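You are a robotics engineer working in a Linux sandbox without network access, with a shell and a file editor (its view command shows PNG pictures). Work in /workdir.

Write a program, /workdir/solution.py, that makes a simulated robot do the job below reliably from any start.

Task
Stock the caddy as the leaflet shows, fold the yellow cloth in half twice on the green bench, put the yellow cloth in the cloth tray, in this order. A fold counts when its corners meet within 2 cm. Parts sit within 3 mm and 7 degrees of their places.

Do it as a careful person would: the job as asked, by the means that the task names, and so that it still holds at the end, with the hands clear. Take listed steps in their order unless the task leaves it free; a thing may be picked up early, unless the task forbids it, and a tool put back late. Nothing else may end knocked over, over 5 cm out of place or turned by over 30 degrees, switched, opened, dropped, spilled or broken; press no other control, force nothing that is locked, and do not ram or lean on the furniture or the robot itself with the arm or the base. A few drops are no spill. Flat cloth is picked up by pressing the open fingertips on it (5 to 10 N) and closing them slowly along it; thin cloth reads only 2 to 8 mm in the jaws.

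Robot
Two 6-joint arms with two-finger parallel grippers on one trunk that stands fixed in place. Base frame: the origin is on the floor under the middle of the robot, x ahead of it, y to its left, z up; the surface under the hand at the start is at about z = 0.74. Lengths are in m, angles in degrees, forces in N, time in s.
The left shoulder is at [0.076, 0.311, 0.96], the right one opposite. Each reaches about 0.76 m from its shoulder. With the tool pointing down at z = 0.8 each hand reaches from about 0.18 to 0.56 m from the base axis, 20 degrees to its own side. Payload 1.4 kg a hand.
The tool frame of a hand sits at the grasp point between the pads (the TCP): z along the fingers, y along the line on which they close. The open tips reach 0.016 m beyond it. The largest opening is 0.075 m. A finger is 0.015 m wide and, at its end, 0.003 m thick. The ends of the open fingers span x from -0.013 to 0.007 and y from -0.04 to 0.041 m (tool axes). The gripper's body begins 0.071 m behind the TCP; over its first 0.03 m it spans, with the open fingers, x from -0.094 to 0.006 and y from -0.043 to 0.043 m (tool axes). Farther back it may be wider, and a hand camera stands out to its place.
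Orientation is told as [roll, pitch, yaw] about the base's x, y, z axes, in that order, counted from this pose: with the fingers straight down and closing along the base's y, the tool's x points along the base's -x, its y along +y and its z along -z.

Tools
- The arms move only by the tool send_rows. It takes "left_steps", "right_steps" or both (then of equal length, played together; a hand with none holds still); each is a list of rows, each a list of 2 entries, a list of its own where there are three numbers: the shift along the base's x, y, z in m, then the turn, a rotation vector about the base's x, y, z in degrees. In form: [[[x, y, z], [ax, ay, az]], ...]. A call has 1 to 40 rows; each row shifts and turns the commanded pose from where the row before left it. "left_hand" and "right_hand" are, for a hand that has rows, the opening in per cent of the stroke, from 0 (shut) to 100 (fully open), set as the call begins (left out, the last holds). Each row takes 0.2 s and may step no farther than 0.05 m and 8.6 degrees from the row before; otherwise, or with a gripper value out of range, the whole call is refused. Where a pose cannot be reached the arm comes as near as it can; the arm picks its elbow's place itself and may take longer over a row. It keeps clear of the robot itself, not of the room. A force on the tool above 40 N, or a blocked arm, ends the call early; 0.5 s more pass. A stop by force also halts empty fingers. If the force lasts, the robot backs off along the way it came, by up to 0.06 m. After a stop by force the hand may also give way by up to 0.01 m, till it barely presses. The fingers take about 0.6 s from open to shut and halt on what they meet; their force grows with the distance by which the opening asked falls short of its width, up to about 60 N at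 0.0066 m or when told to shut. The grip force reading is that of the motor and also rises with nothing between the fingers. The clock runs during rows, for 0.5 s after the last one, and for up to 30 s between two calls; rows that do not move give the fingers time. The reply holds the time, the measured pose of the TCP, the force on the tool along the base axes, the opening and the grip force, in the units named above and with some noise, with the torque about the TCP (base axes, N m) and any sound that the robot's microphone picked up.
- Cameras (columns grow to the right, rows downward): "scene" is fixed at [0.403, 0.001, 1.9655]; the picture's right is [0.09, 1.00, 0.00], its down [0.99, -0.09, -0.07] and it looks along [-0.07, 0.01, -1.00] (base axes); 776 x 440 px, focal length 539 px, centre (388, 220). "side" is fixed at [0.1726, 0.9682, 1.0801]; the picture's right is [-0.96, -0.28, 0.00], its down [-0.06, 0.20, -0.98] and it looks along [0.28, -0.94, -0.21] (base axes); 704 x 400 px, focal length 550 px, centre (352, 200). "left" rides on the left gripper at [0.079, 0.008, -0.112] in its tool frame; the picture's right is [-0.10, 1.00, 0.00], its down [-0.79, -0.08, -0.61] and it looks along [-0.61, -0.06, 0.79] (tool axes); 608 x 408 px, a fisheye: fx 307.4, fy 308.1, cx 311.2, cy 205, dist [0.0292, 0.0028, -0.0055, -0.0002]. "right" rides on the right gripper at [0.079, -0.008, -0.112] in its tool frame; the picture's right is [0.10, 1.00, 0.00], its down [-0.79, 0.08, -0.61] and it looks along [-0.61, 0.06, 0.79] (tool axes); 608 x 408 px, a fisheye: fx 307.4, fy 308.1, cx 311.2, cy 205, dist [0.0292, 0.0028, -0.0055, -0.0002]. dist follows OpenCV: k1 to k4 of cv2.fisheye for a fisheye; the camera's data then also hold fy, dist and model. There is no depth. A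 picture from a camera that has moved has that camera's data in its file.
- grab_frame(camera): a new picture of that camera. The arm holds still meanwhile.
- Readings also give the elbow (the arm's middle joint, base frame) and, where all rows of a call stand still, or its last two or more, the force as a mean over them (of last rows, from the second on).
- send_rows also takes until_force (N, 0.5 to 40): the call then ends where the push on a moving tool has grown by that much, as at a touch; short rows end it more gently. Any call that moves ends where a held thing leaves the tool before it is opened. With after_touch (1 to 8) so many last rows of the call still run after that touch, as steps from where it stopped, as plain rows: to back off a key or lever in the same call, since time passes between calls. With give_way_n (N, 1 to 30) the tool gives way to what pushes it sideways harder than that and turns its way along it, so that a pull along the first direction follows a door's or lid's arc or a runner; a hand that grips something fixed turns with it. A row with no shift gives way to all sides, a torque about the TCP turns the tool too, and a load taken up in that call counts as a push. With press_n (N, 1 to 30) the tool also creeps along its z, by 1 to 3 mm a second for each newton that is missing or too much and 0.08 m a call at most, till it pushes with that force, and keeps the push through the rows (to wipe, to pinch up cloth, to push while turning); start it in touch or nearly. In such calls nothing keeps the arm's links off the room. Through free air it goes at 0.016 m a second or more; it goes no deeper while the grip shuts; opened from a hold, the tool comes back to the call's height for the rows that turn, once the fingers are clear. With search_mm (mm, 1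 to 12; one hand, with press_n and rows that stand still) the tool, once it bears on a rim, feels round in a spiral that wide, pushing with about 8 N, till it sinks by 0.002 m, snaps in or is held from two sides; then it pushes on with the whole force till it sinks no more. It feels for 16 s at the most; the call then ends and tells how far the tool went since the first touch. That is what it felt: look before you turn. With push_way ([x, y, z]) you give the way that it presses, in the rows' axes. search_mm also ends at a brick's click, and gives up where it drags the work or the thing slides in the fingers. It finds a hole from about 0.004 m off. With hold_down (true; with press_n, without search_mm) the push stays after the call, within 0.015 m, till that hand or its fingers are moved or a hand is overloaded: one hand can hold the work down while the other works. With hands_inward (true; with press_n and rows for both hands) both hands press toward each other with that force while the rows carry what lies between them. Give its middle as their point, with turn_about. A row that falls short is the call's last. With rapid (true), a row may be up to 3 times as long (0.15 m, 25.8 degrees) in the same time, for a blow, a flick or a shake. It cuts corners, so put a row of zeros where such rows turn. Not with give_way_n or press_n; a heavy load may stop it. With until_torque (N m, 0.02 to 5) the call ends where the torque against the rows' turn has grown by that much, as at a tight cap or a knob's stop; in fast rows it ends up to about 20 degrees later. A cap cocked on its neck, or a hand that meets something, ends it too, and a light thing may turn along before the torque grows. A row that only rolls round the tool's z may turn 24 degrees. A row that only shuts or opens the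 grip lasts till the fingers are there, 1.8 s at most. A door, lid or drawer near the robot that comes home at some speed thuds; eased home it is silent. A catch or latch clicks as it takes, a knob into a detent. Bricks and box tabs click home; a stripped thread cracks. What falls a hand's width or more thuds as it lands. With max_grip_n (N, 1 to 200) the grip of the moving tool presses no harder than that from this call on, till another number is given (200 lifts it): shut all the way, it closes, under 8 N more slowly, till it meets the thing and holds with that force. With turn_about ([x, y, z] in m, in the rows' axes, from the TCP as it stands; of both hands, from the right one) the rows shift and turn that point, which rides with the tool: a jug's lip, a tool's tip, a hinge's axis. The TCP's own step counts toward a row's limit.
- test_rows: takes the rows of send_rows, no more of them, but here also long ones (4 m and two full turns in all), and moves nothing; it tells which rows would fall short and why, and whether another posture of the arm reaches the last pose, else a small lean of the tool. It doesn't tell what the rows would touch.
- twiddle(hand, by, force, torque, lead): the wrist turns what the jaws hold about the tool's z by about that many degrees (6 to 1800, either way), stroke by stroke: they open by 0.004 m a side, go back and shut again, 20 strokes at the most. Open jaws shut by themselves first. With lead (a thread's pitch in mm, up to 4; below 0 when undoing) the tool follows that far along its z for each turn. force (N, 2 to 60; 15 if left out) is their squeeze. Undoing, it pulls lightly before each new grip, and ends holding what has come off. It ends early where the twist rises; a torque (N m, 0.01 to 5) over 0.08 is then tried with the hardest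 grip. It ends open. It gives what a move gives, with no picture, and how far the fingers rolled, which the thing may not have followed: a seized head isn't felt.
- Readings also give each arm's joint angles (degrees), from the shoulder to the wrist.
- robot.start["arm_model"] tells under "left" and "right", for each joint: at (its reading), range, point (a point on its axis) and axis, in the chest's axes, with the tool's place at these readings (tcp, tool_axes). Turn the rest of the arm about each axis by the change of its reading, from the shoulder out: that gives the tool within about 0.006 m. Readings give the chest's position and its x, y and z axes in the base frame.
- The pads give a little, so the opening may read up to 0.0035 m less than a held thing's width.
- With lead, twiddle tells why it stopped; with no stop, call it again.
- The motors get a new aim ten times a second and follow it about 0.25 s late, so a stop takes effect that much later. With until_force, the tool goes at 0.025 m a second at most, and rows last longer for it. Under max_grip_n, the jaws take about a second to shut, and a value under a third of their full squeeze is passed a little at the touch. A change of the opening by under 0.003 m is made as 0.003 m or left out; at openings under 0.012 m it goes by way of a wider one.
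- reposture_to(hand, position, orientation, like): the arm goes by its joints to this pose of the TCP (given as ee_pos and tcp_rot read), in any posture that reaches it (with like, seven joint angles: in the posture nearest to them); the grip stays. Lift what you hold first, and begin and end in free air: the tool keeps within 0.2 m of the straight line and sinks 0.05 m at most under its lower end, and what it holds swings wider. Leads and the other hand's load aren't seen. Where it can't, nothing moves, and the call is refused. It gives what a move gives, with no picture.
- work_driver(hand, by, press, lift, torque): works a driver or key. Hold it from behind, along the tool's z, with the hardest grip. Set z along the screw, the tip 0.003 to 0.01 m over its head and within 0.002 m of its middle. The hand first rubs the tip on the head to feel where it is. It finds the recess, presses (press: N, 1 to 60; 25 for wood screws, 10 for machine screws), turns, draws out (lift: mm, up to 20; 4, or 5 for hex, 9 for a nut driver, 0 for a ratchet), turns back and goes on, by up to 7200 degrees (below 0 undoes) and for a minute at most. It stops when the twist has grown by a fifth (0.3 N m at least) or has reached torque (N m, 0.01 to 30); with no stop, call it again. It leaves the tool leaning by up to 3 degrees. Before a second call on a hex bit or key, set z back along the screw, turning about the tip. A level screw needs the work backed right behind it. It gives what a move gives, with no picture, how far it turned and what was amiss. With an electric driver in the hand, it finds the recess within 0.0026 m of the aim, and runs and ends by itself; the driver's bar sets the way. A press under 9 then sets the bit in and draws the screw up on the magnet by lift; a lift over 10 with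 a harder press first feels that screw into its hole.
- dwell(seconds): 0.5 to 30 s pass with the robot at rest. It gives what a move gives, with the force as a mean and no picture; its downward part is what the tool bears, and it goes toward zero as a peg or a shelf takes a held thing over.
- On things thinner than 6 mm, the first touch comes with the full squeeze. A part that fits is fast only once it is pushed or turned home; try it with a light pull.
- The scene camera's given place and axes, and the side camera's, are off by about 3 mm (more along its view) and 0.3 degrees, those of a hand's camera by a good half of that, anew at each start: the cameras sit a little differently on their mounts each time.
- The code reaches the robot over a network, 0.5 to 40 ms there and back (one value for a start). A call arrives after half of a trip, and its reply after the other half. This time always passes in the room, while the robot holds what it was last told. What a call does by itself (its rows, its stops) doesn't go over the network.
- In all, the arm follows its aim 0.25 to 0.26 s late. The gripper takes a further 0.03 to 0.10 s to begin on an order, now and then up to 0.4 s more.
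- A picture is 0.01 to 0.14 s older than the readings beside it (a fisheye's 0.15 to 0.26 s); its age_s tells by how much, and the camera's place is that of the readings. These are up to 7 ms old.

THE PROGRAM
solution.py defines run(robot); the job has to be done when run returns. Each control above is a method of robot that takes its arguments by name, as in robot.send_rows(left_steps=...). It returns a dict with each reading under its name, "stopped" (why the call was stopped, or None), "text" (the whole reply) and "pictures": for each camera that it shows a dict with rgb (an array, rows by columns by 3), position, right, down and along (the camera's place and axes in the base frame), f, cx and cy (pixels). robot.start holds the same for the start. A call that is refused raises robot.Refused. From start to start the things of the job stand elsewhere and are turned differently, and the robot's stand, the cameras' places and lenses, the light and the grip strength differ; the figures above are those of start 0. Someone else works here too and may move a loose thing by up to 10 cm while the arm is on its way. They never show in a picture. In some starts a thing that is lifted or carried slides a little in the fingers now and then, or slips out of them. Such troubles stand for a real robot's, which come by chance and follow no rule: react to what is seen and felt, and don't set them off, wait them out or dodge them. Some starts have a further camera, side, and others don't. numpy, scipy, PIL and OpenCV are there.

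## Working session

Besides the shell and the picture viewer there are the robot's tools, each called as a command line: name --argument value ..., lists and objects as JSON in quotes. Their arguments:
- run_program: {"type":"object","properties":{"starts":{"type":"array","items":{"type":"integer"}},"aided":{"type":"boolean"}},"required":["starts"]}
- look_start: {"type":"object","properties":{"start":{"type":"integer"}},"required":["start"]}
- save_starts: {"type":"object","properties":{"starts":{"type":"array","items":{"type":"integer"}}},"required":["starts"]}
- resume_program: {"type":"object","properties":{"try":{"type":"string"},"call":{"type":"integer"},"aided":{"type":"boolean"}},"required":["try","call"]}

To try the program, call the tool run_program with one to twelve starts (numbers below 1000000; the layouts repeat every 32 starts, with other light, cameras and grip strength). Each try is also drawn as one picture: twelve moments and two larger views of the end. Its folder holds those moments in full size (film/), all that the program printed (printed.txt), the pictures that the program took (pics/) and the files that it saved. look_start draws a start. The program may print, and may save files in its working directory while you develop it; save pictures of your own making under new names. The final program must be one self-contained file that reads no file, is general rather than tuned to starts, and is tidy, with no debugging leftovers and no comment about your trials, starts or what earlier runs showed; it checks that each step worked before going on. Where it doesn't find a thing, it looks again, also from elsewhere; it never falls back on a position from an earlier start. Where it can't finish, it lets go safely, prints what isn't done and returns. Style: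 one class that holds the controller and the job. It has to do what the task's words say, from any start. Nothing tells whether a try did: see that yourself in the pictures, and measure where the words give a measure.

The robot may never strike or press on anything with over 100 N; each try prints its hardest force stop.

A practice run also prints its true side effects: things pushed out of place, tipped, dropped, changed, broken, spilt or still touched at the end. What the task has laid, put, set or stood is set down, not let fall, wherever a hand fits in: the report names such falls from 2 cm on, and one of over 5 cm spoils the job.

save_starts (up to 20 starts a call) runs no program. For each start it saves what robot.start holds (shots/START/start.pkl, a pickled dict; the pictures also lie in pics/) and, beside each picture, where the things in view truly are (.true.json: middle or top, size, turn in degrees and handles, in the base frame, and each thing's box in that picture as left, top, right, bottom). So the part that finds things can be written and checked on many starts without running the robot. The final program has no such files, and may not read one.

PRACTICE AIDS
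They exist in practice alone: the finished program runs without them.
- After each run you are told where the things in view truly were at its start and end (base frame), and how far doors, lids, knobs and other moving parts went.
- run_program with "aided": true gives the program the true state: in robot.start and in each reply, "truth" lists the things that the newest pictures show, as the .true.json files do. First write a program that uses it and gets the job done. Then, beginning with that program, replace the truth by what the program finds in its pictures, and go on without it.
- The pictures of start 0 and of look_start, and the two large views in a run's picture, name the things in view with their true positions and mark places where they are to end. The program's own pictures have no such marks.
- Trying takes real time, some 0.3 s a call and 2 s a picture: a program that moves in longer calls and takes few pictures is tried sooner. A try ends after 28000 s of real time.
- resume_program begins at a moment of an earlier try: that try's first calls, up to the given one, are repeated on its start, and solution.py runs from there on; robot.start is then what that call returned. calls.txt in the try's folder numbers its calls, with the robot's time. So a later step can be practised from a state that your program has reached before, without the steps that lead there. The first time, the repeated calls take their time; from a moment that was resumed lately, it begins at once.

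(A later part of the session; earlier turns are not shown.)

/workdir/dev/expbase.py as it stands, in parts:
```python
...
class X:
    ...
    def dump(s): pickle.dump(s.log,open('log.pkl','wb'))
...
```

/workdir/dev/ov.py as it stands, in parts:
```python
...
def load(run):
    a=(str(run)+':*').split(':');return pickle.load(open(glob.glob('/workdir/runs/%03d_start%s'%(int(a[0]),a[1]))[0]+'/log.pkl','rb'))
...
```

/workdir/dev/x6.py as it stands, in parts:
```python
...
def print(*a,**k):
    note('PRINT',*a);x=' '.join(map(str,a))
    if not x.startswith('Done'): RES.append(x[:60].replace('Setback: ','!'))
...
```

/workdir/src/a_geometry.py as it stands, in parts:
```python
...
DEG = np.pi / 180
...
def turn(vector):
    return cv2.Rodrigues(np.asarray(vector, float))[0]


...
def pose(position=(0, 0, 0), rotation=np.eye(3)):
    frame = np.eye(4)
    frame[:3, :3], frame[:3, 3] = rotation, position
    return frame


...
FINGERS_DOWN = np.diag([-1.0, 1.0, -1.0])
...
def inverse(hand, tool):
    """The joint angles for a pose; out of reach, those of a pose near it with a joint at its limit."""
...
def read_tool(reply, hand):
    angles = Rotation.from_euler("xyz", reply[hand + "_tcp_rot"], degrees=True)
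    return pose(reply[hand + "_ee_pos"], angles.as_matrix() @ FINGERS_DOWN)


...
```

```bash
cd /workdir/src; cat e_cloth.py
```

```text
    # ---- seeing the cloth
    # Its corners are numbered anticlockwise, and edge k runs from corner k to the next. Edge 0 is the newest fold;
    # of the flat cloth, the edge on the right. The cloth's frame lies in its middle, with its x along edge 0.

    def corners(self, errors=None):
        return self.cloth + (self.errors if errors is None else errors)[self.slot["cloth"]].reshape(4, 3)

    def place_cloth(self, corners, doubt):
        """Starts afresh on corners that are about here."""
        slot, self.cloth = self.slot["cloth"], corners
        self.errors[slot] = self.doubt[slot] = self.doubt[:, slot] = 0
        self.doubt[slot, slot] = np.diag([doubt ** 2, doubt ** 2, 0] * 4)

    @staticmethod
    def edge_frame(corners, edge, corner):
        """A frame at one of an edge's corners, with its x pointing off the cloth."""
        return pose(corners[corner], rot_z(bearing(corners[(edge + 1) % 4] - corners[edge]) - np.pi / 2))

    def cloth_frame(self, corners):
        """The cloth's frame, whose y is the line of the next fold, and half of its spans."""
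        right, left = corners[:2].mean(0), corners[2:].mean(0)
        across = unit((left - right) * (1, 1, 0) if self.folds != 1 else np.cross(UP, corners[2] - corners[3]))
        half = np.array([norm(corners[2] - corners[3]), (left - right) @ across]) / 2
        return pose(np.r_[(left - half[1] * across)[:2], TABLE], rot_z(bearing(across) - np.pi / 2)), half

    def cloth_outline(self):
        """The points of the cloth's outline that are in clear view in the newest picture, and their normals."""
        mask_out(self.view, [apply(frame, lattice(*np.c_[-kind.half, kind.half], (0, kind.height))) for kind, frame in self.bodies("tray")])
        patch = cloth_patch(self.view)
        return np.zeros((2, 0, 3)) if patch is None else (patch.rim[patch.free], patch.normals[patch.free])

    def sight_cloth(self):
        """Learns from the cloth's outline near its corners in the newest picture. Gives the (corner, edge) pairs seen."""
        def offsets(errors, rays):
            eye = self.eye(camera, errors)
            rays = rays @ eye[:3, :3].T
            points = eye[:3, 3] + rays * (level - eye[2, 3]) / rays[..., 2:]
            return apply(inv(self.edge_frame(self.corners(errors), edge, corner)), points)

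        camera, seen, (points, normals) = self.view.camera, set(), self.cloth_outline()
        rays = apply(inv(self.view.pose), points)
        for span, corner, way in itertools.product(((0.045, 0.09), (0.006, 0.045)), range(4), (1, -1)):
            edge = (corner - (way < 0)) % 4
            frame, thickness = self.edge_frame(self.corners(), edge, corner), self.cloth[corner, 2] - self.ground
            beyond, _, above = apply(inv(frame), self.view.pose[:3, 3])
            level = self.ground + (thickness if beyond < 0 else 0.5 * MM)
            out, along, _ = offsets(self.errors, rays).T
            piece = np.flatnonzero((normals @ frame[:3, 0] > 0.85) & (way * along > span[0]) & (way * along < span[1]) & (abs(out) < 0.07))
            if len(piece) < 6:
                continue
            piece = piece[abs(out[piece] - np.sort(out[piece])[len(piece) // 2]) < 4 * MM]
            ray = rays[piece].mean(0)
            noise = 0.3 * thickness * (1 + abs(beyond) / above) + 0.04 * abs(along[piece].mean()) + 0.5 * norm(ray) / self.view.focal[0]
            if len(piece) >= 6 and self.learn(lambda errors: offsets(errors, ray)[0], noise, camera, "cloth"):
                seen.add((corner, edge))
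        self.say("SIGHT", camera, len(seen), *(self.corners()[:, :2] * 1000))
        return seen

    def survey_cloth(self):
        for _ in range(3):
            self.look_from_above()
            patch = cloth_patch(self.view)
            if patch is not None:
                options = [np.roll(corners_of(patch), k, 0) for k in range(4)]
                corners = min(options, key=lambda option: abs(wrap(bearing(option[1] - option[0]) - self.cloth_yaw)))
                self.place_cloth(corners + np.outer(self.ground - TABLE + MM * np.array(CORNER_HEIGHTS[self.folds]), UP), 0.02)
                self.sight_cloth()
                return self.corners()
        raise RuntimeError("the cloth is nowhere to be seen")

    # ---- planning the cloth's moves

    def bench_cost(self):
        """A function that tells how badly the cloth would lie on a rectangle, given by its frame and half its spans."""
        floor, things = room_map(self.overview, "bench", "yellow"), cKDTree(self.obstacles()[:, :2])

        def cost(frame, half):
            points = apply(frame, lattice(*np.linspace(-half, half, 11).T, [0]))
            room = min(floor(points).min() + 0.015, things.query(points[:, :2])[0].min())
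            return (max(0.02 - room, 0) / 0.008) ** 2

        return cost

    @staticmethod
    def between(start, end, share):
        return pose(start[:3, 3] + share * (end - start)[:3, 3], blend(start, end, share)[:3, :3])

    @staticmethod
    def fingertips(place, heading, tilt, roll=0.0):
        """The tool's pose with the tips of its leaning fingers at a place."""
        return pose(place, leaning(heading, tilt) @ rot_z(-roll)) @ pose(-TIP)

    @staticmethod
    def course_strain(hand, tools, obstacles, opening=0.04):
        """The mean strain of poses near the bench. To press there, an arm must be neither stretched nor close to the body."""
        strain = 0
        for tool in tools:
            spare = body_margin(hand, tool) - 0.012, inverse(hand, tool)[2] - JOINT_LOW[2]
            if min(spare) <= 0 or strain == np.inf:
                return np.inf
            strain += strain_of(hand, shifted(tool, 8 * MM * UP), opening, obstacles) + (0.01 / spare[0]) ** 2 + (14 * DEG / spare[1]) ** 2
        return strain / len(tools)

    def fold_grasp(self, hand, tilt, half_width):
        """A tool's pose in the fold's frame: at one end of the fold, leaning in along it, and closing across it."""
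        return self.fingertips((0, SIDE[hand] * (half_width - P["inset"][self.folds][hand == "right"]), 0), -SIDE[hand] * np.pi / 2, tilt)

    @staticmethod
    def laying(end, sweep, roll):
        """A fold's poses from hanging to lying at end, with the cloth trailing along its x.

        The hanging edge is first swept along the bench, which draws all layers taut.
        """
        heights = np.r_[P["hang"], 0.147, 0.135, np.linspace(0.122, P["low"], 7)]
        trails = np.interp(heights, (P["low"], 0.122, 0.147), (0, 0.11, 0.11 + sweep))
        return [end @ pose((trail, 0, height), rot_y(-roll * (1 - 2 * height))) for trail, height in zip(trails, heights)]

    def plan_fold(self, fold, half, cost, obstacles):
        """The easiest way to pinch the cloth along the fold and lay it down near by."""
        ends, best = [], Bag(strain=np.inf)
        for back, aside in itertools.product(np.arange(0, 0.19, 0.02), np.arange(-0.04, 0.05, 0.02)):
            end = fold @ pose((-back, aside, 0))
            lying = end @ pose((SHEET / 4, 0, 0))
            ends.append((cost(lying, np.array([SHEET / 4 + 0.01, half[1]])) + (norm(lying[:2, 3] - WORK_PLACE) / 0.08) ** 2, end))
        pinching = {hand: {tilt * DEG: k / 4 + self.course_strain(hand, [fold @ self.fold_grasp(hand, tilt * DEG, half[1])], obstacles)
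                           for k, tilt in enumerate(P["tilts"][self.folds][hand == "right"])} for hand in HANDS}
        least = sum(min(strains.values()) for strains in pinching.values())
        for strain, end in sorted(ends, key=lambda option: option[0])[:16]:
            if strain + least >= best.strain:
                break
            tilts, laying = {}, self.laying(end, P["sweep"][self.folds], P["roll"][self.folds] * DEG)
            for hand in HANDS:
                strains = {tilt: first + self.course_strain(hand, [frame @ self.fold_grasp(hand, tilt, half[1]) for frame in laying[::9]], obstacles, 0.02)
                           for tilt, first in pinching[hand].items() if first < np.inf}
                tilts[hand] = min(strains, key=strains.get)
                strain += strains[tilts[hand]]
            if strain < best.strain:
                best = Bag(strain=strain, tilts=tilts, end=end, laying=laying)
        best.strain += cost(fold, half)
        return best

    def plan_slide(self, start, half, cost, obstacles):
        """The best way to slide the cloth, under two pressing hands, to where it is easy to fold."""
        ends, best = [], Bag(strain=np.inf)
        for x, y, yaw in itertools.product(np.arange(-0.06, 0.07, 0.02), np.arange(-0.1, 0.11, 0.02), (-20, -10, 0, 10, 20)):
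            end = pose((*(WORK_PLACE + (x, y)), TABLE), rot_z(yaw * DEG))
            effort = norm(difference(start, end) / (0.2, 0.2, 1, 1, 1, 1.5)) ** 2 + 0.2 * cost(self.between(start, end, 0.6), half)
            ends.append((effort + cost(end, half) + (np.hypot(x, y) / 0.08) ** 2 + (yaw / 20) ** 2, effort, end))
        spots = np.array(PRESS_SPOTS[1] if self.folds else ((P["spot"], 0.11, 0), (P["spot"], -0.11, 0)))
        spots = spots * (-1 if self.folds and start[1, 0] > 0.3 else 1, 1, 1)
        for _, strain, end in sorted(ends, key=lambda option: option[0])[:20]:
            strain += self.plan_fold(end, half, cost, obstacles).strain
            if strain >= best.strain:
                continue
            shares, options = np.linspace(0, 1, 9), {hand: [] for hand in HANDS}
            for hand, spot in zip(HANDS, spots):
                places = [apply(self.between(start, end, share), spot * (1 + P["spread"][self.folds] * share)) for share in shares]
                headings = np.array([bearing(place - SHOULDER[hand]) for place in places])
                rolls = difference(start, end)[5] * shares - headings
                for tilt, offset in itertools.product((10, 20, 30, 38), (0, -35, 35)):
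                    tools = [self.fingertips(place, heading, tilt * DEG, roll - rolls[[0, -1]].mean() + offset * DEG)
                             for place, heading, roll in zip(places, headings, rolls)]
                    options[hand].append((self.course_strain(hand, tools[::4], obstacles, 0), tools))
                options[hand] = sorted(options[hand], key=lambda option: option[0])[:4]
            for (first, left), (second, right) in itertools.product(*options.values()):
                total = strain + 0.3 * (first + second)
                if total < best.strain:
                    total += (0.03 / max(min(map(hands_apart, left[::2], right[::2])) - 0.015, 1e-4)) ** 2
                if total < best.strain:
                    best = Bag(strain=total, tools={"left": left, "right": right}, opening=0, end=end)
        return best

    # ---- handling the cloth

    def rise(self, hands, height=0.06):
        self.move({hand: shifted(self.frame(hand), height * UP) for hand in hands}, pace=0.02)

    def carry(self, tools, **options):
        """Moves the hands together through lists of poses."""
        self.follow({hand: [inverse(hand, tool) for tool in tools[hand]] for hand in tools}, **options)

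    def close_in(self, goals):
        """Brings the hands down near to their goals, a function of the cloth's place, which they refine by looking."""
        def above(height):
            return {hand: shifted(tool, height * UP) for hand, tool in goals().items()}

        self.travel(above(0.1))
        for height in (0.05, 0.015):
            for hand in goals():
                self.look(hand)
                self.sight_cloth()
            self.move(above(height), pace=0.02)
        for hand in goals():
            self.look(hand)
            self.sight_cloth()

    def press(self, goals, push):
        """Lowers the fingertips onto the cloth, and only then bears down on it."""
        self.carry({hand: [shifted(tool, 4 * MM * UP), tool, tool] for hand, tool in goals.items()}, pace=0.008, push=push, settle=2)

    def slide_cloth(self, slide):
        push = dict.fromkeys(slide.tools, -P["slide"][self.folds] * UP)
        self.grip(dict.fromkeys(slide.tools, slide.opening))
        self.travel({hand: shifted(tools[0], 0.04 * UP) for hand, tools in slide.tools.items()})
        self.press({hand: tools[0] for hand, tools in slide.tools.items()}, push)
        self.carry({hand: tools[1:] for hand, tools in slide.tools.items()}, pace=0.012, push=push, pushing=True)
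        self.rise(slide.tools)

    def pinch(self, goals, width):
        """Presses on the cloth, draws it up between the fingers, eases off and grips it. False if a grip is too thin."""
        stage, apart = self.folds, dict.fromkeys(HANDS, P["w"][self.folds])
        self.grip(apart)
        self.close_in(goals)
        tools, down = goals(), dict.fromkeys(HANDS, -P["f"][stage] * UP)
        self.press(tools, down)
        frame, half = self.cloth_frame(self.corners())
        tools = {hand: shifted(tools[hand], SIDE[hand] * max(width - half[1], 0) * frame[:3, 1]) for hand in HANDS}
        self.move(tools, push={hand: down[hand] + SIDE[hand] * P["pull"][stage] * frame[:3, 1] for hand in HANDS}, pace=0.006)
        self.cl("touch")
        self.grip(dict(zip(HANDS, P["tent"][stage])), force=P["g"][stage], rows=12, fumbling=True)
        self.cl("tent")
        self.move({hand: shifted(self.frame(hand), (TABLE + lift - apply(self.frame(hand), TIP)[2]) * UP)
                   for hand, lift in zip(HANDS, P["lift"][stage])}, settle=2, fumbling=True)
        self.say("RELIEF", *["%.1f" % (apply(self.frame(hand), TIP)[2] * 1000 - 740) for hand in HANDS])
        self.grip(dict.fromkeys(HANDS, 0), force=P["g"][stage], rows=5, fumbling=True)
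        self.grip(dict.fromkeys(HANDS, 0), force=P["firm"][stage], fumbling=True)
        self.say("PINCH", *["%s soft 0 firm %.1f %s" % (hand, self.arms[hand].gap * 1000, self.arms[hand].force) for hand in HANDS])
        self.cl("pinched", *(HANDS if stage else ()))
        return self.arms["left"].gap > P["least"][stage] and self.arms["right"].gap > P["least"][0] and not self.redo()

    def unpinch(self):
        """Undoes a pinch: the fingers press again and smooth the cloth out as they open."""
        self.grip(dict(zip(HANDS, P["tent"][self.folds])), rows=3)
        self.move({hand: shifted(self.frame(hand), (TABLE - apply(self.frame(hand), TIP)[2]) * UP) for hand in HANDS},
                  push=dict.fromkeys(HANDS, -P["f"][self.folds] / 2 * UP), settle=2)
        self.grip(dict.fromkeys(HANDS, P["w"][self.folds] + 4 * MM), rows=4)
        self.rise(HANDS, 0.05)
        self.cl("undone", *HANDS)

    def make_room(self):
        """Slides the cloth to where both hands can fold it, and gives the plan for that."""
        for attempt in range(4):
            (frame, half), cost, obstacles = self.cloth_frame(self.survey_cloth()), self.bench_cost(), self.obstacles()
            self.cl("survey")
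            plan = self.plan_fold(frame, half, cost, obstacles)
            self.say("HERE %.1f" % plan.strain, frame[:2, 3] * 1000, round(bearing(frame[:, 0]) / DEG), half * 2000)
            if plan.strain < (6 if self.folds else 14) + 2 * attempt or attempt == 3:
                break
            slide = self.plan_slide(frame, half, cost, obstacles)
            if slide.strain >= plan.strain - 2:
                break
            self.say("SLIDE %.1f" % slide.strain, slide.end[:2, 3] * 1000, round(bearing(slide.end[:, 0]) / DEG))
            self.slide_cloth(slide)
            self.cloth_yaw = bearing(slide.end[:, 0])
        if plan.strain == np.inf:
            raise RuntimeError("there is no room to fold the cloth")
        self.say("PLAN %.1f" % plan.strain, plan.end[:2, 3] * 1000, [round(t / DEG) for t in plan.tilts.values()])
        return plan

    def fold(self):
        """Pinches the cloth at both ends of its midline, lifts it till both halves hang, and lays it down sideways."""
        def goals():
            frame, half = self.cloth_frame(self.corners())
            return {hand: frame @ self.fold_grasp(hand, tilt, half[1]) for hand, tilt in plan.tilts.items()}

        def take(frames, stretch, **options):
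            self.carry({hand: [frame @ self.fold_grasp(hand, tilt, width + stretch) for frame in frames] for hand, tilt in plan.tilts.items()}, **options)

        plan, stretch = self.make_room(), P["stretch"][self.folds]
        for last in (False, False, True):
            if self.pinch(goals, 0 if self.folds else SHEET / 2) or last:
                break
            self.unpinch()
            self.place_cloth(self.corners(), 6 * MM)
        fold, half = self.cloth_frame(self.corners())
        width, path = half[1] if self.folds else SHEET / 2, plan.laying
        top = shifted(fold, P["hang"] * UP)
        take([shifted(fold, 0.015 * UP)], stretch, pace=0.008)
        take([blend(fold, top, share) for share in np.linspace(0.4, 1, 5)], stretch, pace=0.025)
        take([blend(top, path[0], share) for share in np.linspace(0.125, 1, 8)], stretch, pace=0.025, settle=3)
        self.cl("lifted", *HANDS)
        take(path, stretch, pace=0.015)
        take(path[-1:], 0, pace=0.01)
        self.cl("laid", *HANDS)
        self.grip(dict.fromkeys(HANDS, P["rel"]), rows=3)
        self.move({hand: self.frame(hand) @ pose(-0.04 * UP) for hand in HANDS}, pace=0.015)
        self.rise(HANDS, 0.05)
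        self.folds, self.cloth_yaw = self.folds + 1, bearing(plan.end[:, 0]) - np.pi / 2

    def spans(self):
        """Surveys the cloth and gives its two spans, the longer one first."""
        return np.sort(2 * self.cloth_frame(self.survey_cloth())[1])[::-1]

    def fold_cloth(self):
        self.survey_cloth()
        for side in (0.25, -0.25):
            self.peer("right", self.corners().mean(0), side)
            self.sight_cloth()
        for _ in range(5):
            self.attempt(self.fold)
            spans = self.spans()
            self.say("SPANS", spans * 1000)
            self.folds = int((spans < 0.75 * SHEET).sum())
            if self.folds == 2:
                break
        if spans[0] > SHEET / 2 + 0.03:
            raise RuntimeError("its corners do not meet")

    # ---- towing the cloth into the tray

    def tow_hold(self):
        """A frame at the corner where both folds meet, with its x along the cloth's diagonal."""
        corners = self.corners() * (1, 1, 0) + TABLE * UP
        return pose(corners[1], rot_z(bearing(unit(corners[0] - corners[1]) + unit(corners[2] - corners[1]))))

    @staticmethod
    def run_up(askew):
        """How far from the tray's middle the cloth's must be, this far off its diagonal, to leave room for a finger."""
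        return P["arm"] + 0.032 + TRAY.half[0] / np.cos(np.pi / 4 - abs(askew))

    @staticmethod
    def scooping(opening, depth):
        """The place of the fingertips in a fold's frame, with one of them this far in on top of the cloth."""
        return pose((depth, 0, P["over"]), rot_y(-P["scoop"] * DEG)) @ pose((-opening / 2, 0, 0))

    def plan_towing(self, middle, obstacles):
        """The easiest way to take the fold at the back of the frame middle, and to tow the cloth straight into the tray."""
        tray, best = self.frame("tray"), Bag(strain=np.inf)
        hold, way = middle @ pose((-P["arm"], 0, 0)), (tray - middle)[:3, 3] * (1, 1, 0)
        skew, askew = wrap(bearing(-way) - bearing(middle[:, 0])), wrap(bearing(way) - bearing(tray[:, 0]) + np.pi / 4, np.pi / 2)
        if norm(way) < self.run_up(askew) - 0.012 or abs(skew) > 12 * DEG:
            return best
        start, end = apply(hold, (P["deep"], 0, 0)), middle[:3, 3] + way + (P["arm"] - P["deep"] + P["past"]) * unit(way)
        length = norm(end - start)
        gone = np.r_[0.005, 0.015, np.linspace(0.03, length - 0.03, 8), length - 0.012, length]
        heights = np.interp(gone, (0, 0.03, length - 0.03, length - 0.012, length), (0.01, P["high"], P["high"], 0.03, 0.014))
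        for heading, tilt in itertools.product((np.pi / 2, -np.pi / 2), (0, 12, 24, 36)):
            grasp = pose(-9 * MM * np.cos(tilt * DEG) * heading_vector(heading)) @ self.fingertips((0, 0, 0), heading, tilt * DEG)
            first = self.course_strain("right", [hold @ self.scooping(0.04, P["deep"]) @ grasp], obstacles)
            for k, roll in enumerate(P["roll3"]):
                strain = first + (tilt / 35) ** 2 + k
                if strain < best.strain:
                    tools = [pose(start + far * unit(end - start) + height * UP, hold[:3, :3] @ rot_z(skew * min(far / 0.06, 1))
                                  @ rot_y(-np.interp(far, (0, 0.03), (P["scoop"], roll)) * DEG)) @ grasp for far, height in zip(gone, heights)]
                    strain += self.course_strain("right", tools[::-3], obstacles, 0.02)
                if strain < best.strain:
                    best = Bag(strain=strain, grasp=grasp, tools=tools, yaw=bearing(-way),
                               info=(round(skew / DEG), round(askew / DEG), round(norm(way) * 1000), round(heading), tilt, roll))
        best.strain += (skew / (4 * DEG)) ** 2 + (askew / (16 * DEG)) ** 2
        return best

    def plan_launch(self, start, cost, obstacles):
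        """The best way to slide the folded cloth, under the open right hand, to where it can be towed from."""
        tray, half, best = self.frame("tray"), np.full(2, SHEET / 4), Bag(strain=np.inf)
        for quarter, askew in itertools.product(range(4), (0, -10, 10, -20, 20, -28, 28)):
            end = pose(np.r_[tray[:2, 3], TABLE], rot_z(bearing(tray[:, 0]) + (90 * quarter + askew + 45) * DEG))
            end = end @ pose((self.run_up(askew * DEG), 0, 0))
            frames = [self.between(start, end, share) for share in np.linspace(0, 1, 9)]
            strain = norm(difference(start, end) / (0.2, 0.2, 1, 1, 1, 1.5)) ** 2 + (askew / 16) ** 2
            costs = [cost(frame @ pose(rotation=rot_z(np.pi / 4)), half) for frame in frames[2::2]]
            strain += max(costs[:-1]) / 2 + costs[-1]
            if strain < best.strain:
                strain += self.plan_towing(end, obstacles).strain - (askew / 16) ** 2
            for heading, tilt in itertools.product(range(0, 360, 30), (5, 16, 27, 38)):
                if strain < best.strain:
                    tools = [frame @ self.fingertips(6 * MM * UP, heading * DEG, tilt * DEG) for frame in frames]
                    total = strain + 0.3 * self.course_strain("right", tools[::-2], obstacles, P["span"]) + (tilt / 40) ** 2
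                    if total < best.strain:
                        best = Bag(strain=total, tools={"right": tools}, opening=P["span"], end=end, info=(quarter, askew, heading, tilt))
        return best

    def line_up(self):
        """Slides the folded cloth to where it can be towed into the tray, and gives the plan for that."""
        for attempt in range(4):
            self.survey_cloth()
            self.cl("LAUNCH" if attempt else "FOLD2")
            middle, obstacles = self.tow_hold() @ pose((P["arm"], 0, 0)), self.obstacles()
            plan = self.plan_towing(middle, obstacles)
            self.say("HERE %.1f" % plan.strain, middle[:2, 3] * 1000, round(bearing(middle[:, 0]) / DEG))
            if plan.strain < 6 + 2 * attempt or attempt == 3:
                break
            slide = self.plan_launch(middle, self.bench_cost(), obstacles)
            if slide.strain >= plan.strain - 1:
                break
            self.say("SLIDE %.1f" % slide.strain, slide.end[:2, 3] * 1000, round(bearing(slide.end[:, 0]) / DEG), slide.info)
            self.slide_cloth(slide)
            self.cloth_yaw += bearing(slide.end[:, 0]) - bearing(middle[:, 0])
        if plan.strain == np.inf:
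            raise RuntimeError("there is no way to the tray")
        self.say("PLAN3 %.1f" % plan.strain, plan.info)
        return plan

    def scoop(self, grasp):
        """Grips the first fold: one finger stays on top of the cloth while the other slides in against the fold."""
        for depth in P["deep"] + np.array([0, 0.007, 0.014]):
            openings = np.linspace(depth + 0.016, 0.012, 5)
            self.grip({"right": openings[0]})
            self.close_in(lambda: {"right": self.tow_hold() @ self.scooping(openings[0], depth) @ grasp})
            tools = [self.tow_hold() @ self.scooping(opening, depth) @ grasp for opening in openings]
            self.press({"right": tools[0]}, {"right": -P["rub"] * UP})
            self.cl("touch", "right")
            push = {"right": P["rub"] * (0.5 * self.tow_hold()[:3, 0] - UP)}
            for tool, opening in zip(tools[1:], openings[1:]):
                self.carry({"right": [tool]}, push=push, pushing=True, fumbling=True, max_grip_n=P["g"][2], right_hand=100 * opening / STROKE)
            self.grip({"right": 0}, force=P["g"][2], rows=4, fumbling=True)
            self.grip({"right": 0}, fumbling=True)
            self.say("PINCH %.1f" % (self.arms["right"].gap * 1000))
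            self.cl("pinched", "right")
            if self.arms["right"].gap > 1.2 * MM:
                return
            self.grip({"right": 0.03})
            self.rise(["right"], 0.04)
        raise RuntimeError("the fingers do not get hold of the folded cloth")

    def tow(self):
        """Tows the folded cloth straight over the tray's rim, which keeps its layers together."""
        plan, tray = self.line_up(), self.frame("tray")
        self.scoop(plan.grasp)
        if "tray" not in self.look("scene") and self.find("tray", 0.14) and norm((self.frame("tray") - tray)[:2, 3]) > 0.015:
            raise RuntimeError("the tray has been moved")
        self.carry({"right": plan.tools}, pace=P["tow"])
        self.grip({"right": 0.03}, rows=3)
        self.move({"right": self.frame("right") @ pose(-0.04 * UP)}, pace=0.015)
        self.rise(["right"], 0.05)
        self.ground, self.cloth_yaw = TABLE + 4 * MM, plan.yaw

    def stow_cloth(self):
        if self.folds < 2:
            raise RuntimeError("it is not folded")
        if "tray" not in self.things:
            self.search_for("tray")
        for _ in range(3):
            self.attempt(self.tow)
            inside = abs(apply(inv(self.frame("tray")), self.survey_cloth())[:, :2]) - TRAY.half
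            self.cl("TRAY")
            self.say("INSIDE", inside.max() * 1000)
            if inside.mean(0).max() < 0:
                break
        if inside.max() > 0:
            raise RuntimeError("it is not wholly inside")
```

```bash
cd /workdir/dev; cat ov.py | head -40; cat held.py; ls /workdir/runs | cut -c1-3 | uniq -c | tail -12
```

```text
from main import *;import geo,sys,glob,pickle
def load(run):
    a=(str(run)+':*').split(':');return pickle.load(open(glob.glob('/workdir/runs/%03d_start%s'%(int(a[0]),a[1]))[0]+'/log.pkl','rb'))
def looks(log):
    out=[];n=0
    for k,kw,r in log:
        if k not in('state','start'): n+=1
        if k=='grab_frame': pic=r['pictures'][kw['camera']];tr=r.get('truth');m=n
        if k=='state': out.append((m,pic,kw,tr))
    return out
def draw(pic,st,k=1,dots=True,crop=None):
    v=view_of(pic,np.array([-.2,-.18,4.6],np.float32));v.pose=st['eye'];c=st['camera']
    if c in HANDS:
        own=hand_hulls(st['gap'][c]);mask_out(v,[apply(st['frames'][c],h) for h in own[:1]+own[3:]]+([] if st['leaflet'] is None else [st['leaflet']]))
    im=cv2.resize((255*(pic['rgb']/255.)**.8).astype(np.uint8),None,fx=k,fy=k,interpolation=cv2.INTER_CUBIC)
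    if dots:
        m=cv2.resize(v.clear,None,fx=k,fy=k,interpolation=cv2.INTER_NEAREST);im[cv2.morphologyEx(m,cv2.MORPH_GRADIENT,np.ones((2,2)))>0]=(255,0,255)
        B={n:(KINDS[n],f) for n,f in st['frames'].items() if n in KINDS}
        for n,(kd,f) in B.items():
            for u in visible_edges(v,kd,f,[b for m,b in B.items() if m!=n])[1]: cv2.circle(im,tuple(np.round((u+.5)*k-.5).astype(int)),0 if k<2 else 1,(0,255,255) if n in st['seen'] else (255,80,80),-1)
    if crop: im=im[int(crop[1]*k):int(crop[3]*k),int(crop[0]*k):int(crop[2]*k)]
    return im
if __name__=='__main__':
    L={m:(p,st) for m,p,st,tr in looks(load(sys.argv[1]))};ims=[];o=eval('dict(%s)'%(sys.argv[3] if len(sys.argv)>3 else ''));cols=o.pop('cols',2)
    for m in eval(sys.argv[2]):
        if m not in L: continue
        im=np.ascontiguousarray(draw(*L[m],**o));cv2.putText(im,str(m),(3,14),0,.5,(255,255,255),1);ims.append(im)
    g=geo.grid(ims,cols)
    if g.shape[1]>1300: g=cv2.resize(g,None,fx=1300/g.shape[1],fy=1300/g.shape[1],interpolation=cv2.INTER_AREA)
    geo.save(g,'a')
# estimate vs truth of the held item, relative to the caddy
from ov import *
np.set_printoptions(precision=1,suppress=True)
TN={'tissue pack':'blue tissue pack','air blower':'red air blower','inspection torch':'purple inspection torch'}
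def rows(run,pre,lo=0,hi=9999):
  c=None
  for m,p,st,tr in looks(load(run)):
    T={t['name']:t for t in tr or []};c=T.get('caddy',c)
    for n,par in st['parents'].items():
      if par!='left' or not n.startswith(pre) or TN.get(n,n) not in T or c is None or not lo<=m<=hi: continue
      t=T[TN.get(n,n)];F=st['frames'];k=ITEMS[n];S=F['caddy']@pose(np.r_[k.socket,10.5]*MM);e=apply(inv(S),apply(F[n],k.height/2*UP))*1000-k.height*500*UP
      y=bearing(F['caddy'][:,0]);R=rot_z(y+wrap(c['yaw']*DEG-y,np.pi/2))
      d=(np.array(t['centre'])-c['centre'])@R*1000-(*k.socket,k.height*500-6.5)
      G=inv(F[n])@F['left']
      yield m,n,e,d,np.arccos(min(1,F[n][2,2]))/DEG,t['tilt'],G[:3,3]*1000,n in st['seen'],st['gap']['left']*1000
if __name__=='__main__':
  for m,n,e,d,a,b,G,s,g in rows(sys.argv[1],sys.argv[2],*map(int,sys.argv[3:])): print(m,n[:3],'est',e,'err',e-d,'tip %.0f/%d'%(a,b),'hold %.0f %.0f'%(norm(G[:2]),G[2]),'' if s else 'UNSEEN','g%.1f'%g)
     12 027
     12 028
     12 029
     12 030
     12 032
     12 033
     12 034
     12 035
     12 036
     12 037
     12 038
     12 039
```

```bash
cd /workdir/dev; cat > jd.py <<'E'
# dataset of moves: commanded joint trajectory, joint readings
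from ov import *
np.set_printoptions(precision=2,suppress=True,linewidth=200)
def moves(d,h='left'):
    log=pickle.load(open(d+'/log.pkl','rb'));n=0;aim=None;out=[];par={};t=0
    for k,kw,r in log:
        if k=='state': par=kw['parents'];fr=kw['frames'];continue
        if k=='start': continue
        n+=1
        if k=='reposture_to' and kw['hand']==h:
            aim=pose(kw['position'],Rotation.from_euler('xyz',kw['orientation'],degrees=True).as_matrix()@FINGERS_DOWN);qr=inverse(h,read_tool(r,h));out.append(None)
        if k=='send_rows' and h+'_steps' in kw and aim is not None:
            qs=[inverse(h,aim)]
            for dd,w in kw[h+'_steps']: aim=pose(aim[:3,3]+dd,turn(np.array(w)*DEG)@aim[:3,:3]);qs.append(inverse(h,aim))
            q=inverse(h,read_tool(r,h));key=[x for x in r if x.startswith(h) and 'joint' in x][0]
            out.append(dict(n=n,qs=np.array(qs)/DEG,q0=qr/DEG,q=q/DEG,F=r[h+'_ft_force'],raw=np.array(r[key]),held=[a for a,b in par.items() if b=='left'],t=r['time'],t0=t,stopped=r['stopped'],z=read_tool(r,h)[2,3],gap=r[h+'_finger_gap']));qr=q
        if 'time' in r: t=r['time']
    return out
if __name__=='__main__':
    D={}
    for d in sorted(glob.glob('/workdir/runs/03[89]_*')): D[d.split('/')[-1]]=moves(d)
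    pickle.dump(D,open('jd.pkl','wb'))
    M=[m for m in D['039_start7'] if m]
    for m in M[5:100:12]: print(m['n'],m['q'],m['raw'],len(m['qs']),'%.2f'%(m['t']-m['t0']))
E
time python jd.py
```

```text
12 [38.33 30.41  9.8  34.88  0.06 -2.48] [-38.4  30.4   0.   99.8  34.9  90.    2.5] 6 1.70
35 [ -5.63  57.03 -43.76  65.59  -0.22  -3.95] [ 5.6 57.   0.  46.2 65.6 89.8  4. ] 3 1.80
58 [  1.77  51.26 -18.69  43.08  -5.06  12.76] [ -1.8  51.3   0.   71.2  43.2  84.9 -12.8] 4 1.50
80 [  8.26  55.83 -33.04  57.82  -1.09   1.15] [-8.3 55.8  0.  56.9 57.8 88.9 -1.2] 6 1.90
104 [  8.31  54.81 -31.05  56.47  -1.22   1.29] [-8.4 54.7  0.  59.  56.4 88.7 -1.3] 8 2.50
128 [  8.59  54.54 -30.56  55.24  -1.12   1.17] [-8.6 54.5  0.  59.6 55.1 88.9 -1.2] 6 2.10
150 [-8.68 25.15 13.75 39.85  0.53 -8.71] [  8.7  25.2   0.  103.6  40.   90.6   8.7] 9 2.10
172 [  8.89  47.99 -20.93  48.46  -1.82   0.48] [-8.9 48.   0.  69.  48.5 88.2 -0.5] 8 2.10
real	0m6.067s
user	0m4.035s
sys	0m1.794s
```

```bash
cd /workdir/dev; python -c "import matplotlib; print(matplotlib.__version__)"; cat > jp.py <<'E'
from jd import *
D=pickle.load(open('jd.pkl','rb'))
for key in sys.argv[1:2]:
    for m in D[key]:
        if m and int(sys.argv[2])<=m['n']<=int(sys.argv[3]):
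            print(m['n'],len(m['qs'])-1,'dc',m['qs'][-1]-m['qs'][0],'dq',m['q']-m['q0'],'lag',m['qs'][-1]-m['q'],'z%.0f'%(m['z']*1000),(m['held'] or [''])[0][:3])
E
python jp.py 039_start7 20 110
```

```text
20 17 dc [-45.6   25.15 -50.96  29.88   0.76  -2.34] dq [-45.4   23.64 -50.77  29.96   0.54  -2.28] lag [-0.01  0.21 -0.57  0.17  0.36 -0.25] z856 air
22 5 dc [ 1.08  1.7   2.58 -3.03 -1.45  1.5 ] dq [ 0.77  1.61  1.76 -2.31 -0.61  0.64] lag [ 0.3   0.3   0.25 -0.56 -0.47  0.6 ] z835 air
24 2 dc [ 0.06  0.36  0.85 -1.1  -0.07 -0.22] dq [ 0.07 -0.04  1.06 -1.42  0.01  0.08] lag [ 0.29  0.71  0.03 -0.24 -0.56  0.31] z831 air
26 2 dc [ 0.06  0.1   0.88 -0.99 -0.07  0.06] dq [ 0.02  0.19  0.76 -0.95 -0.    0.02] lag [ 0.33  0.62  0.15 -0.28 -0.62  0.34] z826 air
28 5 dc [-0.05  0.74  1.54 -2.2  -0.02 -0.  ] dq [ 0.01  0.47  1.72 -2.79  0.04  0.02] lag [ 0.27  0.89 -0.03  0.3  -0.68  0.32] z815 air
30 4 dc [-0.01  1.06  1.7  -2.69 -0.03 -0.09] dq [ 0.04  1.01  1.01 -1.82 -0.12  0.03] lag [ 0.23  0.94  0.66 -0.56 -0.59  0.19] z802 air
32 3 dc [0. 0. 0. 0. 0. 0.] dq [-0.03 -0.13  0.54 -0.42  0.01 -0.03] lag [ 0.26  1.06  0.12 -0.14 -0.6   0.22] z801 air
33 8 dc [  0.02  -3.95 -10.22  12.54   0.24   0.04] dq [  0.14  -1.72 -10.42  12.43  -0.23   0.04] lag [ 0.14 -1.16  0.32 -0.03 -0.13  0.23] z860 air
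35 2 dc [0. 0. 0. 0. 0. 0.] dq [-0.02  0.05 -0.37  0.32  0.   -0.02] lag [ 0.16 -1.21  0.68 -0.35 -0.13  0.25] z862 
36 21 dc [ 21.36 -41.5   68.35 -28.97  -5.19  17.76] dq [ 21.16 -43.1   68.29 -28.74  -5.02  17.43] lag [ 0.35  0.38  0.74 -0.58 -0.3   0.58] z867 
38 5 dc [-1.18  4.16  4.17 -8.03  1.02 -0.48] dq [-0.69  3.86  4.55 -8.05  0.19  0.04] lag [-0.14  0.67  0.36 -0.56  0.54  0.07] z830 
40 5 dc [ 0.45  5.57  3.28 -8.93 -0.14 -0.19] dq [ 0.25  5.55  3.11 -8.67  0.08  0.05] lag [ 0.06  0.7   0.52 -0.82  0.32 -0.17] z791 
42 5 dc [0. 0. 0. 0. 0. 0.] dq [-0.1   0.12  0.29 -0.35  0.15 -0.1 ] lag [ 0.17  0.58  0.23 -0.47  0.17 -0.07] z789 
44 5 dc [ 0.05 -5.65 -3.09  7.75  0.02  0.07] dq [ 0.15 -4.27 -2.09  6.77  0.01 -0.02] lag [ 0.07 -0.79 -0.77  0.51  0.18  0.01] z818 dro
46 13 dc [-13.95  30.71 -56.27  26.99   0.63  -1.07] dq [-13.88  29.1  -55.85  26.9    0.59  -0.94] lag [-0.    0.81 -1.19  0.6   0.23 -0.11] z852 dro
48 4 dc [ 0.89  0.53  3.45 -4.03 -1.46  0.76] dq [ 0.39  0.84  1.78 -2.7  -0.55  0.09] lag [ 0.49  0.51  0.48 -0.73 -0.68  0.56] z838 dro
50 2 dc [ 0.13  0.35  0.91 -1.25  0.03  0.15] dq [ 0.11  0.34  0.94 -1.28 -0.    0.01] lag [ 0.51  0.52  0.45 -0.7  -0.65  0.7 ] z831 dro
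52 2 dc [ 0.01  0.18  0.81 -1.09 -0.08  0.04] dq [ 0.3   0.16  0.76 -1.09 -0.55  0.38] lag [ 0.23  0.54  0.5  -0.7  -0.17  0.36] z827 dro
54 5 dc [-0.28  0.85  1.56 -2.4   1.06 -0.56] dq [-0.11  0.85  1.54 -2.56  0.3  -0.11] lag [ 0.05  0.55  0.52 -0.54  0.59 -0.09] z814 dro
56 4 dc [-0.3   1.23  1.48 -2.74 -0.15 -0.29] dq [-0.21  0.82  1.65 -2.67 -0.02 -0.12] lag [-0.04  0.96  0.35 -0.62  0.46 -0.26] z800 dro
58 3 dc [0. 0. 0. 0. 0. 0.] dq [ 0.01 -0.03  0.11 -0.07 -0.    0.01] lag [-0.05  0.99  0.24 -0.54  0.47 -0.27] z800 dro
59 8 dc [ 0.05 -5.42 -8.05 12.08 -0.03  0.05] dq [-0.02 -3.06 -7.58 11.53  0.15 -0.16] lag [ 0.02 -1.36 -0.23  0.01  0.28 -0.06] z856 dro
61 2 dc [0. 0. 0. 0. 0. 0.] dq [ 0.01 -0.54  0.12 -0.41  0.02 -0.03] lag [ 0.01 -0.82 -0.35  0.42  0.26 -0.03] z860 
62 18 dc [21.88 -5.31 10.4   8.37 -6.76 62.82] dq [21.68 -7.3   9.87  8.78 -5.72 62.4 ] lag [ 0.2   1.16  0.19  0.   -0.78  0.39] z870 
64 5 dc [-1.06  2.18  4.61 -6.35  0.45 -1.2 ] dq [-0.6   2.5   4.51 -5.85 -0.   -0.28] lag [-0.26  0.84  0.28 -0.49 -0.33 -0.53] z833 
66 5 dc [-0.07  3.44  3.56 -6.95 -0.03 -0.15] dq [-0.15  3.23  3.84 -7.2  -0.07 -0.07] lag [-0.18  1.05  0.01 -0.25 -0.29 -0.61] z793 
68 5 dc [0. 0. 0. 0. 0. 0.] dq [-0.06  0.27  0.18 -0.18  0.02 -0.21] lag [-0.12  0.78 -0.17 -0.06 -0.31 -0.4 ] z791 
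70 5 dc [-0.13 -4.06 -3.04  5.91  0.    0.05] dq [-0.19 -1.88 -3.1   5.56 -0.06 -0.08] lag [-0.06 -1.39 -0.11  0.28 -0.25 -0.27] z817 tis
72 17 dc [-14.42  12.89 -28.55   9.86  10.29 -73.59] dq [-14.53  10.54 -27.96   9.98   9.8  -73.52] lag [ 0.04  0.95 -0.7   0.16  0.24 -0.34] z856 tis
74 4 dc [ 1.    0.1   3.66 -4.25 -1.05  0.95] dq [ 0.72  0.46  2.35 -3.51 -0.45  0.22] lag [ 0.32  0.58  0.61 -0.58 -0.36  0.39] z842 tis
76 3 dc [ 0.    0.09  1.7  -1.6   0.36  0.12] dq [ 0.14 -0.17  2.37 -2.1  -0.02  0.14] lag [ 0.18  0.83 -0.05 -0.08  0.02  0.38] z833 tis
78 2 dc [-0.43  0.05  0.96 -1.14  0.41 -0.01] dq [-0.32  0.27  0.5  -0.97  0.2  -0.02] lag [ 0.07  0.61  0.41 -0.25  0.23  0.39] z829 tis
80 5 dc [-0.41  0.6   1.85 -2.49  0.23  0.05] dq [-0.2   0.23  0.55 -0.89  0.1   0.  ] lag [-0.14  0.98  1.7  -1.86  0.36  0.44] z824 tis
82 7 dc [ 0.78 -2.56 -4.49  5.67 -0.4   0.04] dq [ 0.36 -0.32 -2.22  3.54 -0.    0.16] lag [ 0.27 -1.26 -0.57  0.27 -0.04  0.31] z837 tis
84 3 dc [-0.26  0.14  2.1  -2.37 -0.38 -0.63] dq [-0.09 -0.36  1.36 -2.   -0.11 -0.09] lag [ 0.1  -0.76  0.17 -0.1  -0.31 -0.23] z834 tis
86 4 dc [-0.2   1.58  0.86 -1.05 -0.19  0.1 ] dq [-0.11  0.05  0.75 -1.   -0.2  -0.01] lag [ 0.    0.77  0.28 -0.15 -0.3  -0.13] z830 tis
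88 5 dc [ 0.12  0.71  1.74 -2.42  0.65  0.51] dq [ 0.02  0.52  0.28 -0.71  0.18  0.11] lag [ 0.11  0.96  1.73 -1.86  0.16  0.27] z825 tis
90 7 dc [-0.25 -2.05 -5.42  6.13  0.35 -0.06] dq [-0.05 -0.35 -2.94  3.79  0.    0.06] lag [-0.1  -0.74 -0.74  0.49  0.51  0.16] z840 tis
92 5 dc [-0.25  1.54  2.15 -2.42 -0.04 -0.5 ] dq [-0.29  0.05  1.98 -2.24  0.19  0.  ] lag [-0.05  0.75 -0.58  0.31  0.27 -0.35] z831 tis
94 3 dc [ 0.84  0.28 -0.28 -0.97 -0.68 -0.18] dq [ 0.41  0.48 -0.68 -0.01 -0.17 -0.19] lag [ 0.37  0.55 -0.18 -0.66 -0.24 -0.34] z830 tis
96 6 dc [ 0.03  0.67  2.71 -2.37 -0.2   0.65] dq [ 0.15 -0.07  1.46 -1.29 -0.21  0.05] lag [ 0.25  1.3   1.07 -1.74 -0.23  0.26] z824 tis
98 7 dc [ 0.04 -3.39 -2.86  4.98  0.85  0.21] dq [-0.01 -0.8  -1.45  2.84  0.22 -0.01] lag [ 0.3  -1.3  -0.34  0.4   0.4   0.48] z837 tis
100 3 dc [-0.14  0.12  2.2  -2.52 -0.01 -0.05] dq [-0.01 -0.13  1.59 -1.76 -0.   -0.01] lag [ 0.17 -1.04  0.27 -0.37  0.4   0.44] z831 tis
102 2 dc [-0.23  0.14  0.87 -1.05  0.02  0.03] dq [-0.17  0.08  0.91 -1.19  0.29  0.03] lag [ 0.12 -0.98  0.23 -0.23  0.12  0.45] z827 tis
104 7 dc [-0.22  2.07  1.7  -2.41 -0.86  0.03] dq [-0.16 -0.18  0.93 -1.34 -0.32  0.04] lag [ 0.06  1.27  1.01 -1.3  -0.41  0.44] z824 tis
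106 6 dc [ 0.68 -0.98 -5.05  5.83  0.01  0.14] dq [ 0.34  0.15 -3.45  4.21 -0.09  0.04] lag [ 0.4   0.14 -0.58  0.33 -0.32  0.53] z838 tis
108 2 dc [ 0.03 -1.07  2.34 -2.66 -0.05 -0.06] dq [ 0.1  -0.1   1.44 -1.84 -0.11  0.  ] lag [ 0.33 -0.83  0.31 -0.5  -0.26  0.48] z833 tis
110 3 dc [-0.01  0.64  0.96 -1.13  0.43 -0.02] dq [ 0.07 -0.05  1.12 -1.37  0.2  -0.03] lag [ 0.25 -0.14  0.16 -0.25 -0.02  0.48] z828 tisTraceback (most recent call last):
  File "<string>", line 1, in <module>
    import matplotlib; print(matplotlib.__version__)
    ^^^^^^^^^^^^^^^^^
ModuleNotFoundError: No module named 'matplotlib'
```

```bash
cd /workdir/dev; cat > jr.py <<'E'
from jd import *
D=pickle.load(open('jd.pkl','rb'))
S=[]
for key,M in D.items():
    for a,m in zip(M,M[1:]):
        if a and m and abs(m['qs'][-1]-m['qs'][0]).max()<1e-6 and m['z']>0.85 and not m['held']: S.append((m['qs'][0]-m['q0'],m['q']-m['q0'],np.sign(a['qs'][-1]-a['qs'][max(-4,-len(a['qs']))]),m['q'],m['t']-m['t0']))
L,dq,sg,Q=[np.array([s[i] for s in S]) for i in range(4)]
print(len(S),'still moves; rms dq',dq.std(0),'mean',dq.mean(0));print('corr dq\n',np.corrcoef(dq.T))
A=np.c_[L,np.ones(len(L))];c=np.linalg.lstsq(A,dq,rcond=None)[0];print('dq ~ lag (rows=dq)\n',c.T,'\nres',(dq-A@c).std(0))
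# lag after free moves in which a joint moved monotonically >1.5 deg at the end
for j in range(6):
    R=[]
    for key,M in D.items():
        for m in M:
            if m and m['z']>0.84 and len(m['qs'])>3:
                d=np.diff(m['qs'],axis=0);mv=np.flatnonzero(abs(d).max(1)>1e-6)
                if len(mv)<2: continue
                d=d[mv[-3:]]
                if abs(d[:,j].sum())>1.5 and (np.sign(d[:,j])==np.sign(d[:,j].sum())).all(): R.append(np.r_[np.sign(d[-1,j]),m['qs'][-1]-m['q'],m['q'],abs(d[-1,j])])
    R=np.array(R);y=R[:,1+j]
    print(j,len(R),'+: %.2f±%.2f  -: %.2f±%.2f'%(y[R[:,0]>0].mean(),y[R[:,0]>0].std(),y[R[:,0]<0].mean(),y[R[:,0]<0].std()),end=' ')
    o=[k for k in range(6) if k!=j];A=np.c_[R[:,0],np.ones(len(R)),R[:,1:7][:,o]];c=np.linalg.lstsq(A,y,rcond=None)[0];print('fit',c,'res %.2f'%(y-A@c).std())
E
python jr.py
```

```text
298 still moves; rms dq [0.07 0.16 0.36 0.27 0.09 0.08] mean [ 0.01 -0.05 -0.09  0.08  0.01  0.01]
corr dq
 [[ 1.   -0.03  0.13 -0.06 -0.58  0.31]
 [-0.03  1.   -0.54  0.49 -0.02 -0.03]
 [ 0.13 -0.54  1.   -0.92 -0.04  0.03]
 [-0.06  0.49 -0.92  1.    0.   -0.  ]
 [-0.58 -0.02 -0.04  0.    1.   -0.32]
 [ 0.31 -0.03  0.03 -0.   -0.32  1.  ]]
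dq ~ lag (rows=dq)
 [[ 0.11  0.01  0.01  0.01 -0.01 -0.03  0.01]
 [-0.03  0.09  0.02  0.06 -0.01  0.01 -0.03]
 [ 0.08  0.05  0.17 -0.11  0.1   0.06  0.04]
 [-0.07 -0.03 -0.02  0.22 -0.16 -0.05 -0.01]
 [-0.03 -0.02 -0.01 -0.01  0.11  0.02 -0.  ]
 [-0.01  0.   -0.01 -0.01 -0.    0.08  0.01]] 
res [0.06 0.14 0.32 0.24 0.09 0.07]
0 761 +: 0.22±0.27  -: -0.08±0.18 fit [ 0.14  0.06 -0.11 -0.06 -0.02 -0.02  0.21] res 0.21
1 858 +: 0.77±0.43  -: -0.70±0.43 fit [ 0.69 -0.06  0.12 -0.3  -0.1  -0.1  -0.12] res 0.38
2 1039 +: 0.31±0.50  -: -0.82±0.68 fit [ 0.36 -0.24  0.11 -0.31 -0.68 -0.    0.03] res 0.39
3 958 +: 0.55±0.51  -: -0.43±0.52 fit [ 0.3  -0.07  0.04 -0.01 -0.47 -0.04  0.01] res 0.38
4 198 +: 0.47±0.27  -: -0.41±0.20 fit [ 0.45 -0.01 -0.14 -0.05 -0.13 -0.18  0.01] res 0.22
5 328 +: 0.44±0.28  -: -0.39±0.28 fit [ 0.41 -0.04  0.52  0.05  0.02 -0.02 -0.09] res 0.23
```

```bash
cd /workdir/dev; cat > jr2.py <<'E'
from jd import *
D=pickle.load(open('jd.pkl','rb'))
def raw(m): r=m['raw'];return np.array([-r[0],r[1],r[3]-90,r[4],r[5]-90,-r[6]])
E=np.array([np.r_[raw(m)-m['q'],m['q'][2]] for M in D.values() for m in M if m])
for lo,hi in((-70,-50),(-50,-30),(-30,0),(0,90)):
    k=(E[:,6]>lo)&(E[:,6]<hi);print(lo,hi,k.sum(),E[k,:6].mean(0),E[k,:6].std(0))
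S=[]
for key,M in D.items():
    for a,m in zip(M,M[1:]):
        if a and m and abs(m['qs'][-1]-m['qs'][0]).max()<1e-6 and m['z']>0.85 and not m['held']: S.append(np.r_[raw(m)-raw(a),m['q']-a['q'],m['q'][2]])
S=np.array(S);print(S.std(0))
for s in S[np.argsort(-abs(S[:,2]))[:12]]: print(s)
E
python jr2.py; python - <<'E'
import pickle,glob
log=pickle.load(open('/workdir/runs/039_start7/log.pkl','rb'))
r=[r for k,kw,r in log if k=='send_rows'][20]
print(r['text'][:1200]);print(r['left_ee_pos'],r['left_tcp_rot'])
r=[r for k,kw,r in log if k=='grab_frame'][20];print(r['text'][:600]);print({k:v for k,v in r['pictures']['left'].items() if k!='rgb'})
E
```

```text
-70 -50 124 [-0.    0.1  -0.23  0.13 -0.01  0.  ] [0.03 0.53 1.09 0.56 0.05 0.04]
-50 -30 710 [ 0.   -0.02  0.01  0.   -0.   -0.  ] [0.03 0.06 0.12 0.09 0.05 0.04]
-30 0 1667 [-0.   -0.02  0.    0.01  0.    0.  ] [0.03 0.05 0.08 0.07 0.05 0.04]
0 90 2058 [ 0.   -0.01 -0.    0.02 -0.    0.  ] [0.04 0.04 0.05 0.06 0.05 0.05]
[ 0.07  0.23  0.52  0.32  0.08  0.07  0.07  0.16  0.36  0.27  0.09  0.08 26.61]
[  0.    -2.9    6.5   -3.3    0.     0.     0.02  -0.6    1.81  -1.01  -0.01   0.01 -64.19]
[  0.     0.    -2.5    1.6    0.1    0.    -0.04   0.06  -2.6    1.65   0.14   0.   -49.81]
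[  0.    -1.     2.2   -1.     0.     0.    -0.01   0.     0.     0.1    0.01  -0.01 -66.  ]
[  0.     1.    -2.     1.3    0.     0.2    0.01   0.03   0.     0.37   0.02   0.12 -66.  ]
[ -0.1    0.2   -1.9    1.4    0.     0.    -0.06   0.36  -2.23   1.57   0.04  -0.04 -58.15]
[  0.    -1.     1.5   -1.     0.     0.    -0.01  -0.91   1.34  -0.96   0.02   0.09 -62.77]
[  0.1   -0.2   -1.1    1.     0.     0.1    0.02  -0.38  -0.73   0.71  -0.1   -0.01 -46.93]
[  0.     0.    -1.1    0.7    0.     0.1    0.02   0.02  -1.17   0.8   -0.    -0.   -35.36]
[  0.     0.4   -1.1    1.     0.     0.     0.04   0.66  -1.56   1.32  -0.06   0.01 -56.21]
[  0.     0.    -1.1    0.9    0.     0.     0.04   0.07  -1.19   0.92  -0.02   0.04 -26.03]
[ -0.1    0.    -1.     0.7    0.     0.    -0.1   -0.04  -1.     0.74   0.04   0.   -43.59]
[  0.     0.    -0.9    0.9    0.     0.     0.03  -0.02  -0.86   0.88  -0.01   0.03 -12.03]
time: 57.1
left_ee_pos: [0.3805, 0.3822, 0.7908]
left_tcp_rot: [-1.4, -15.1, 1.1]
left_ft_force: [-0.7, -0.1, 1.9]
left_wrist_torque: [-0.03, 0.0, 0.04]
left_finger_gap: 0.0471
left_grip_force: 0.1
left_joint angles: [-15.1, 23.3, 0.0, 122.2, 20.1, 85.0, -13.5]
left_elbow: [0.18, 0.332, 1.2021]
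right_ee_pos: [0.1983, -0.4843, 0.9779]
right_tcp_rot: [-0.9, -10.3, -52.0]
right_ft_force: [0.2, -0.8, -0.7]
right_wrist_torque: [-0.01, 0.0, -0.04]
right_finger_gap: 0.075
right_grip_force: 0.0
right_joint angles: [-52.4, -9.1, 0.0, 112.5, 66.2, 90.8, -0.4]
right_elbow: [0.0469, -0.283, 1.2209]
left joints allow a turn about the tool's z of: [110.0, -140.0]
chest position: [0.0002, 0.0002, 0.9599]
chest axes: [[1.0, 0.0, 0.0], [0.0, 1.0, 0.0], [0.0, 0.0, 1.0]]
[0.3805, 0.3822, 0.7908] [-1.4, -15.1, 1.1]
taken
{'position': array([0.4416, 0.3385, 0.9409]), 'right': array([0.2965, 0.955 , 0.0049]), 'down': array([ 0.5864, -0.1861,  0.7883]), 'along': array([ 0.7538, -0.231 , -0.6152]), 'f': 307.4, 'cx': 311.2, 'cy': 205.0, 'fy': 308.1, 'dist': array([ 0.0292,  0.0028, -0.0055, -0.0002]), 'model': 'fisheye', 'age_s': 0.186}
```

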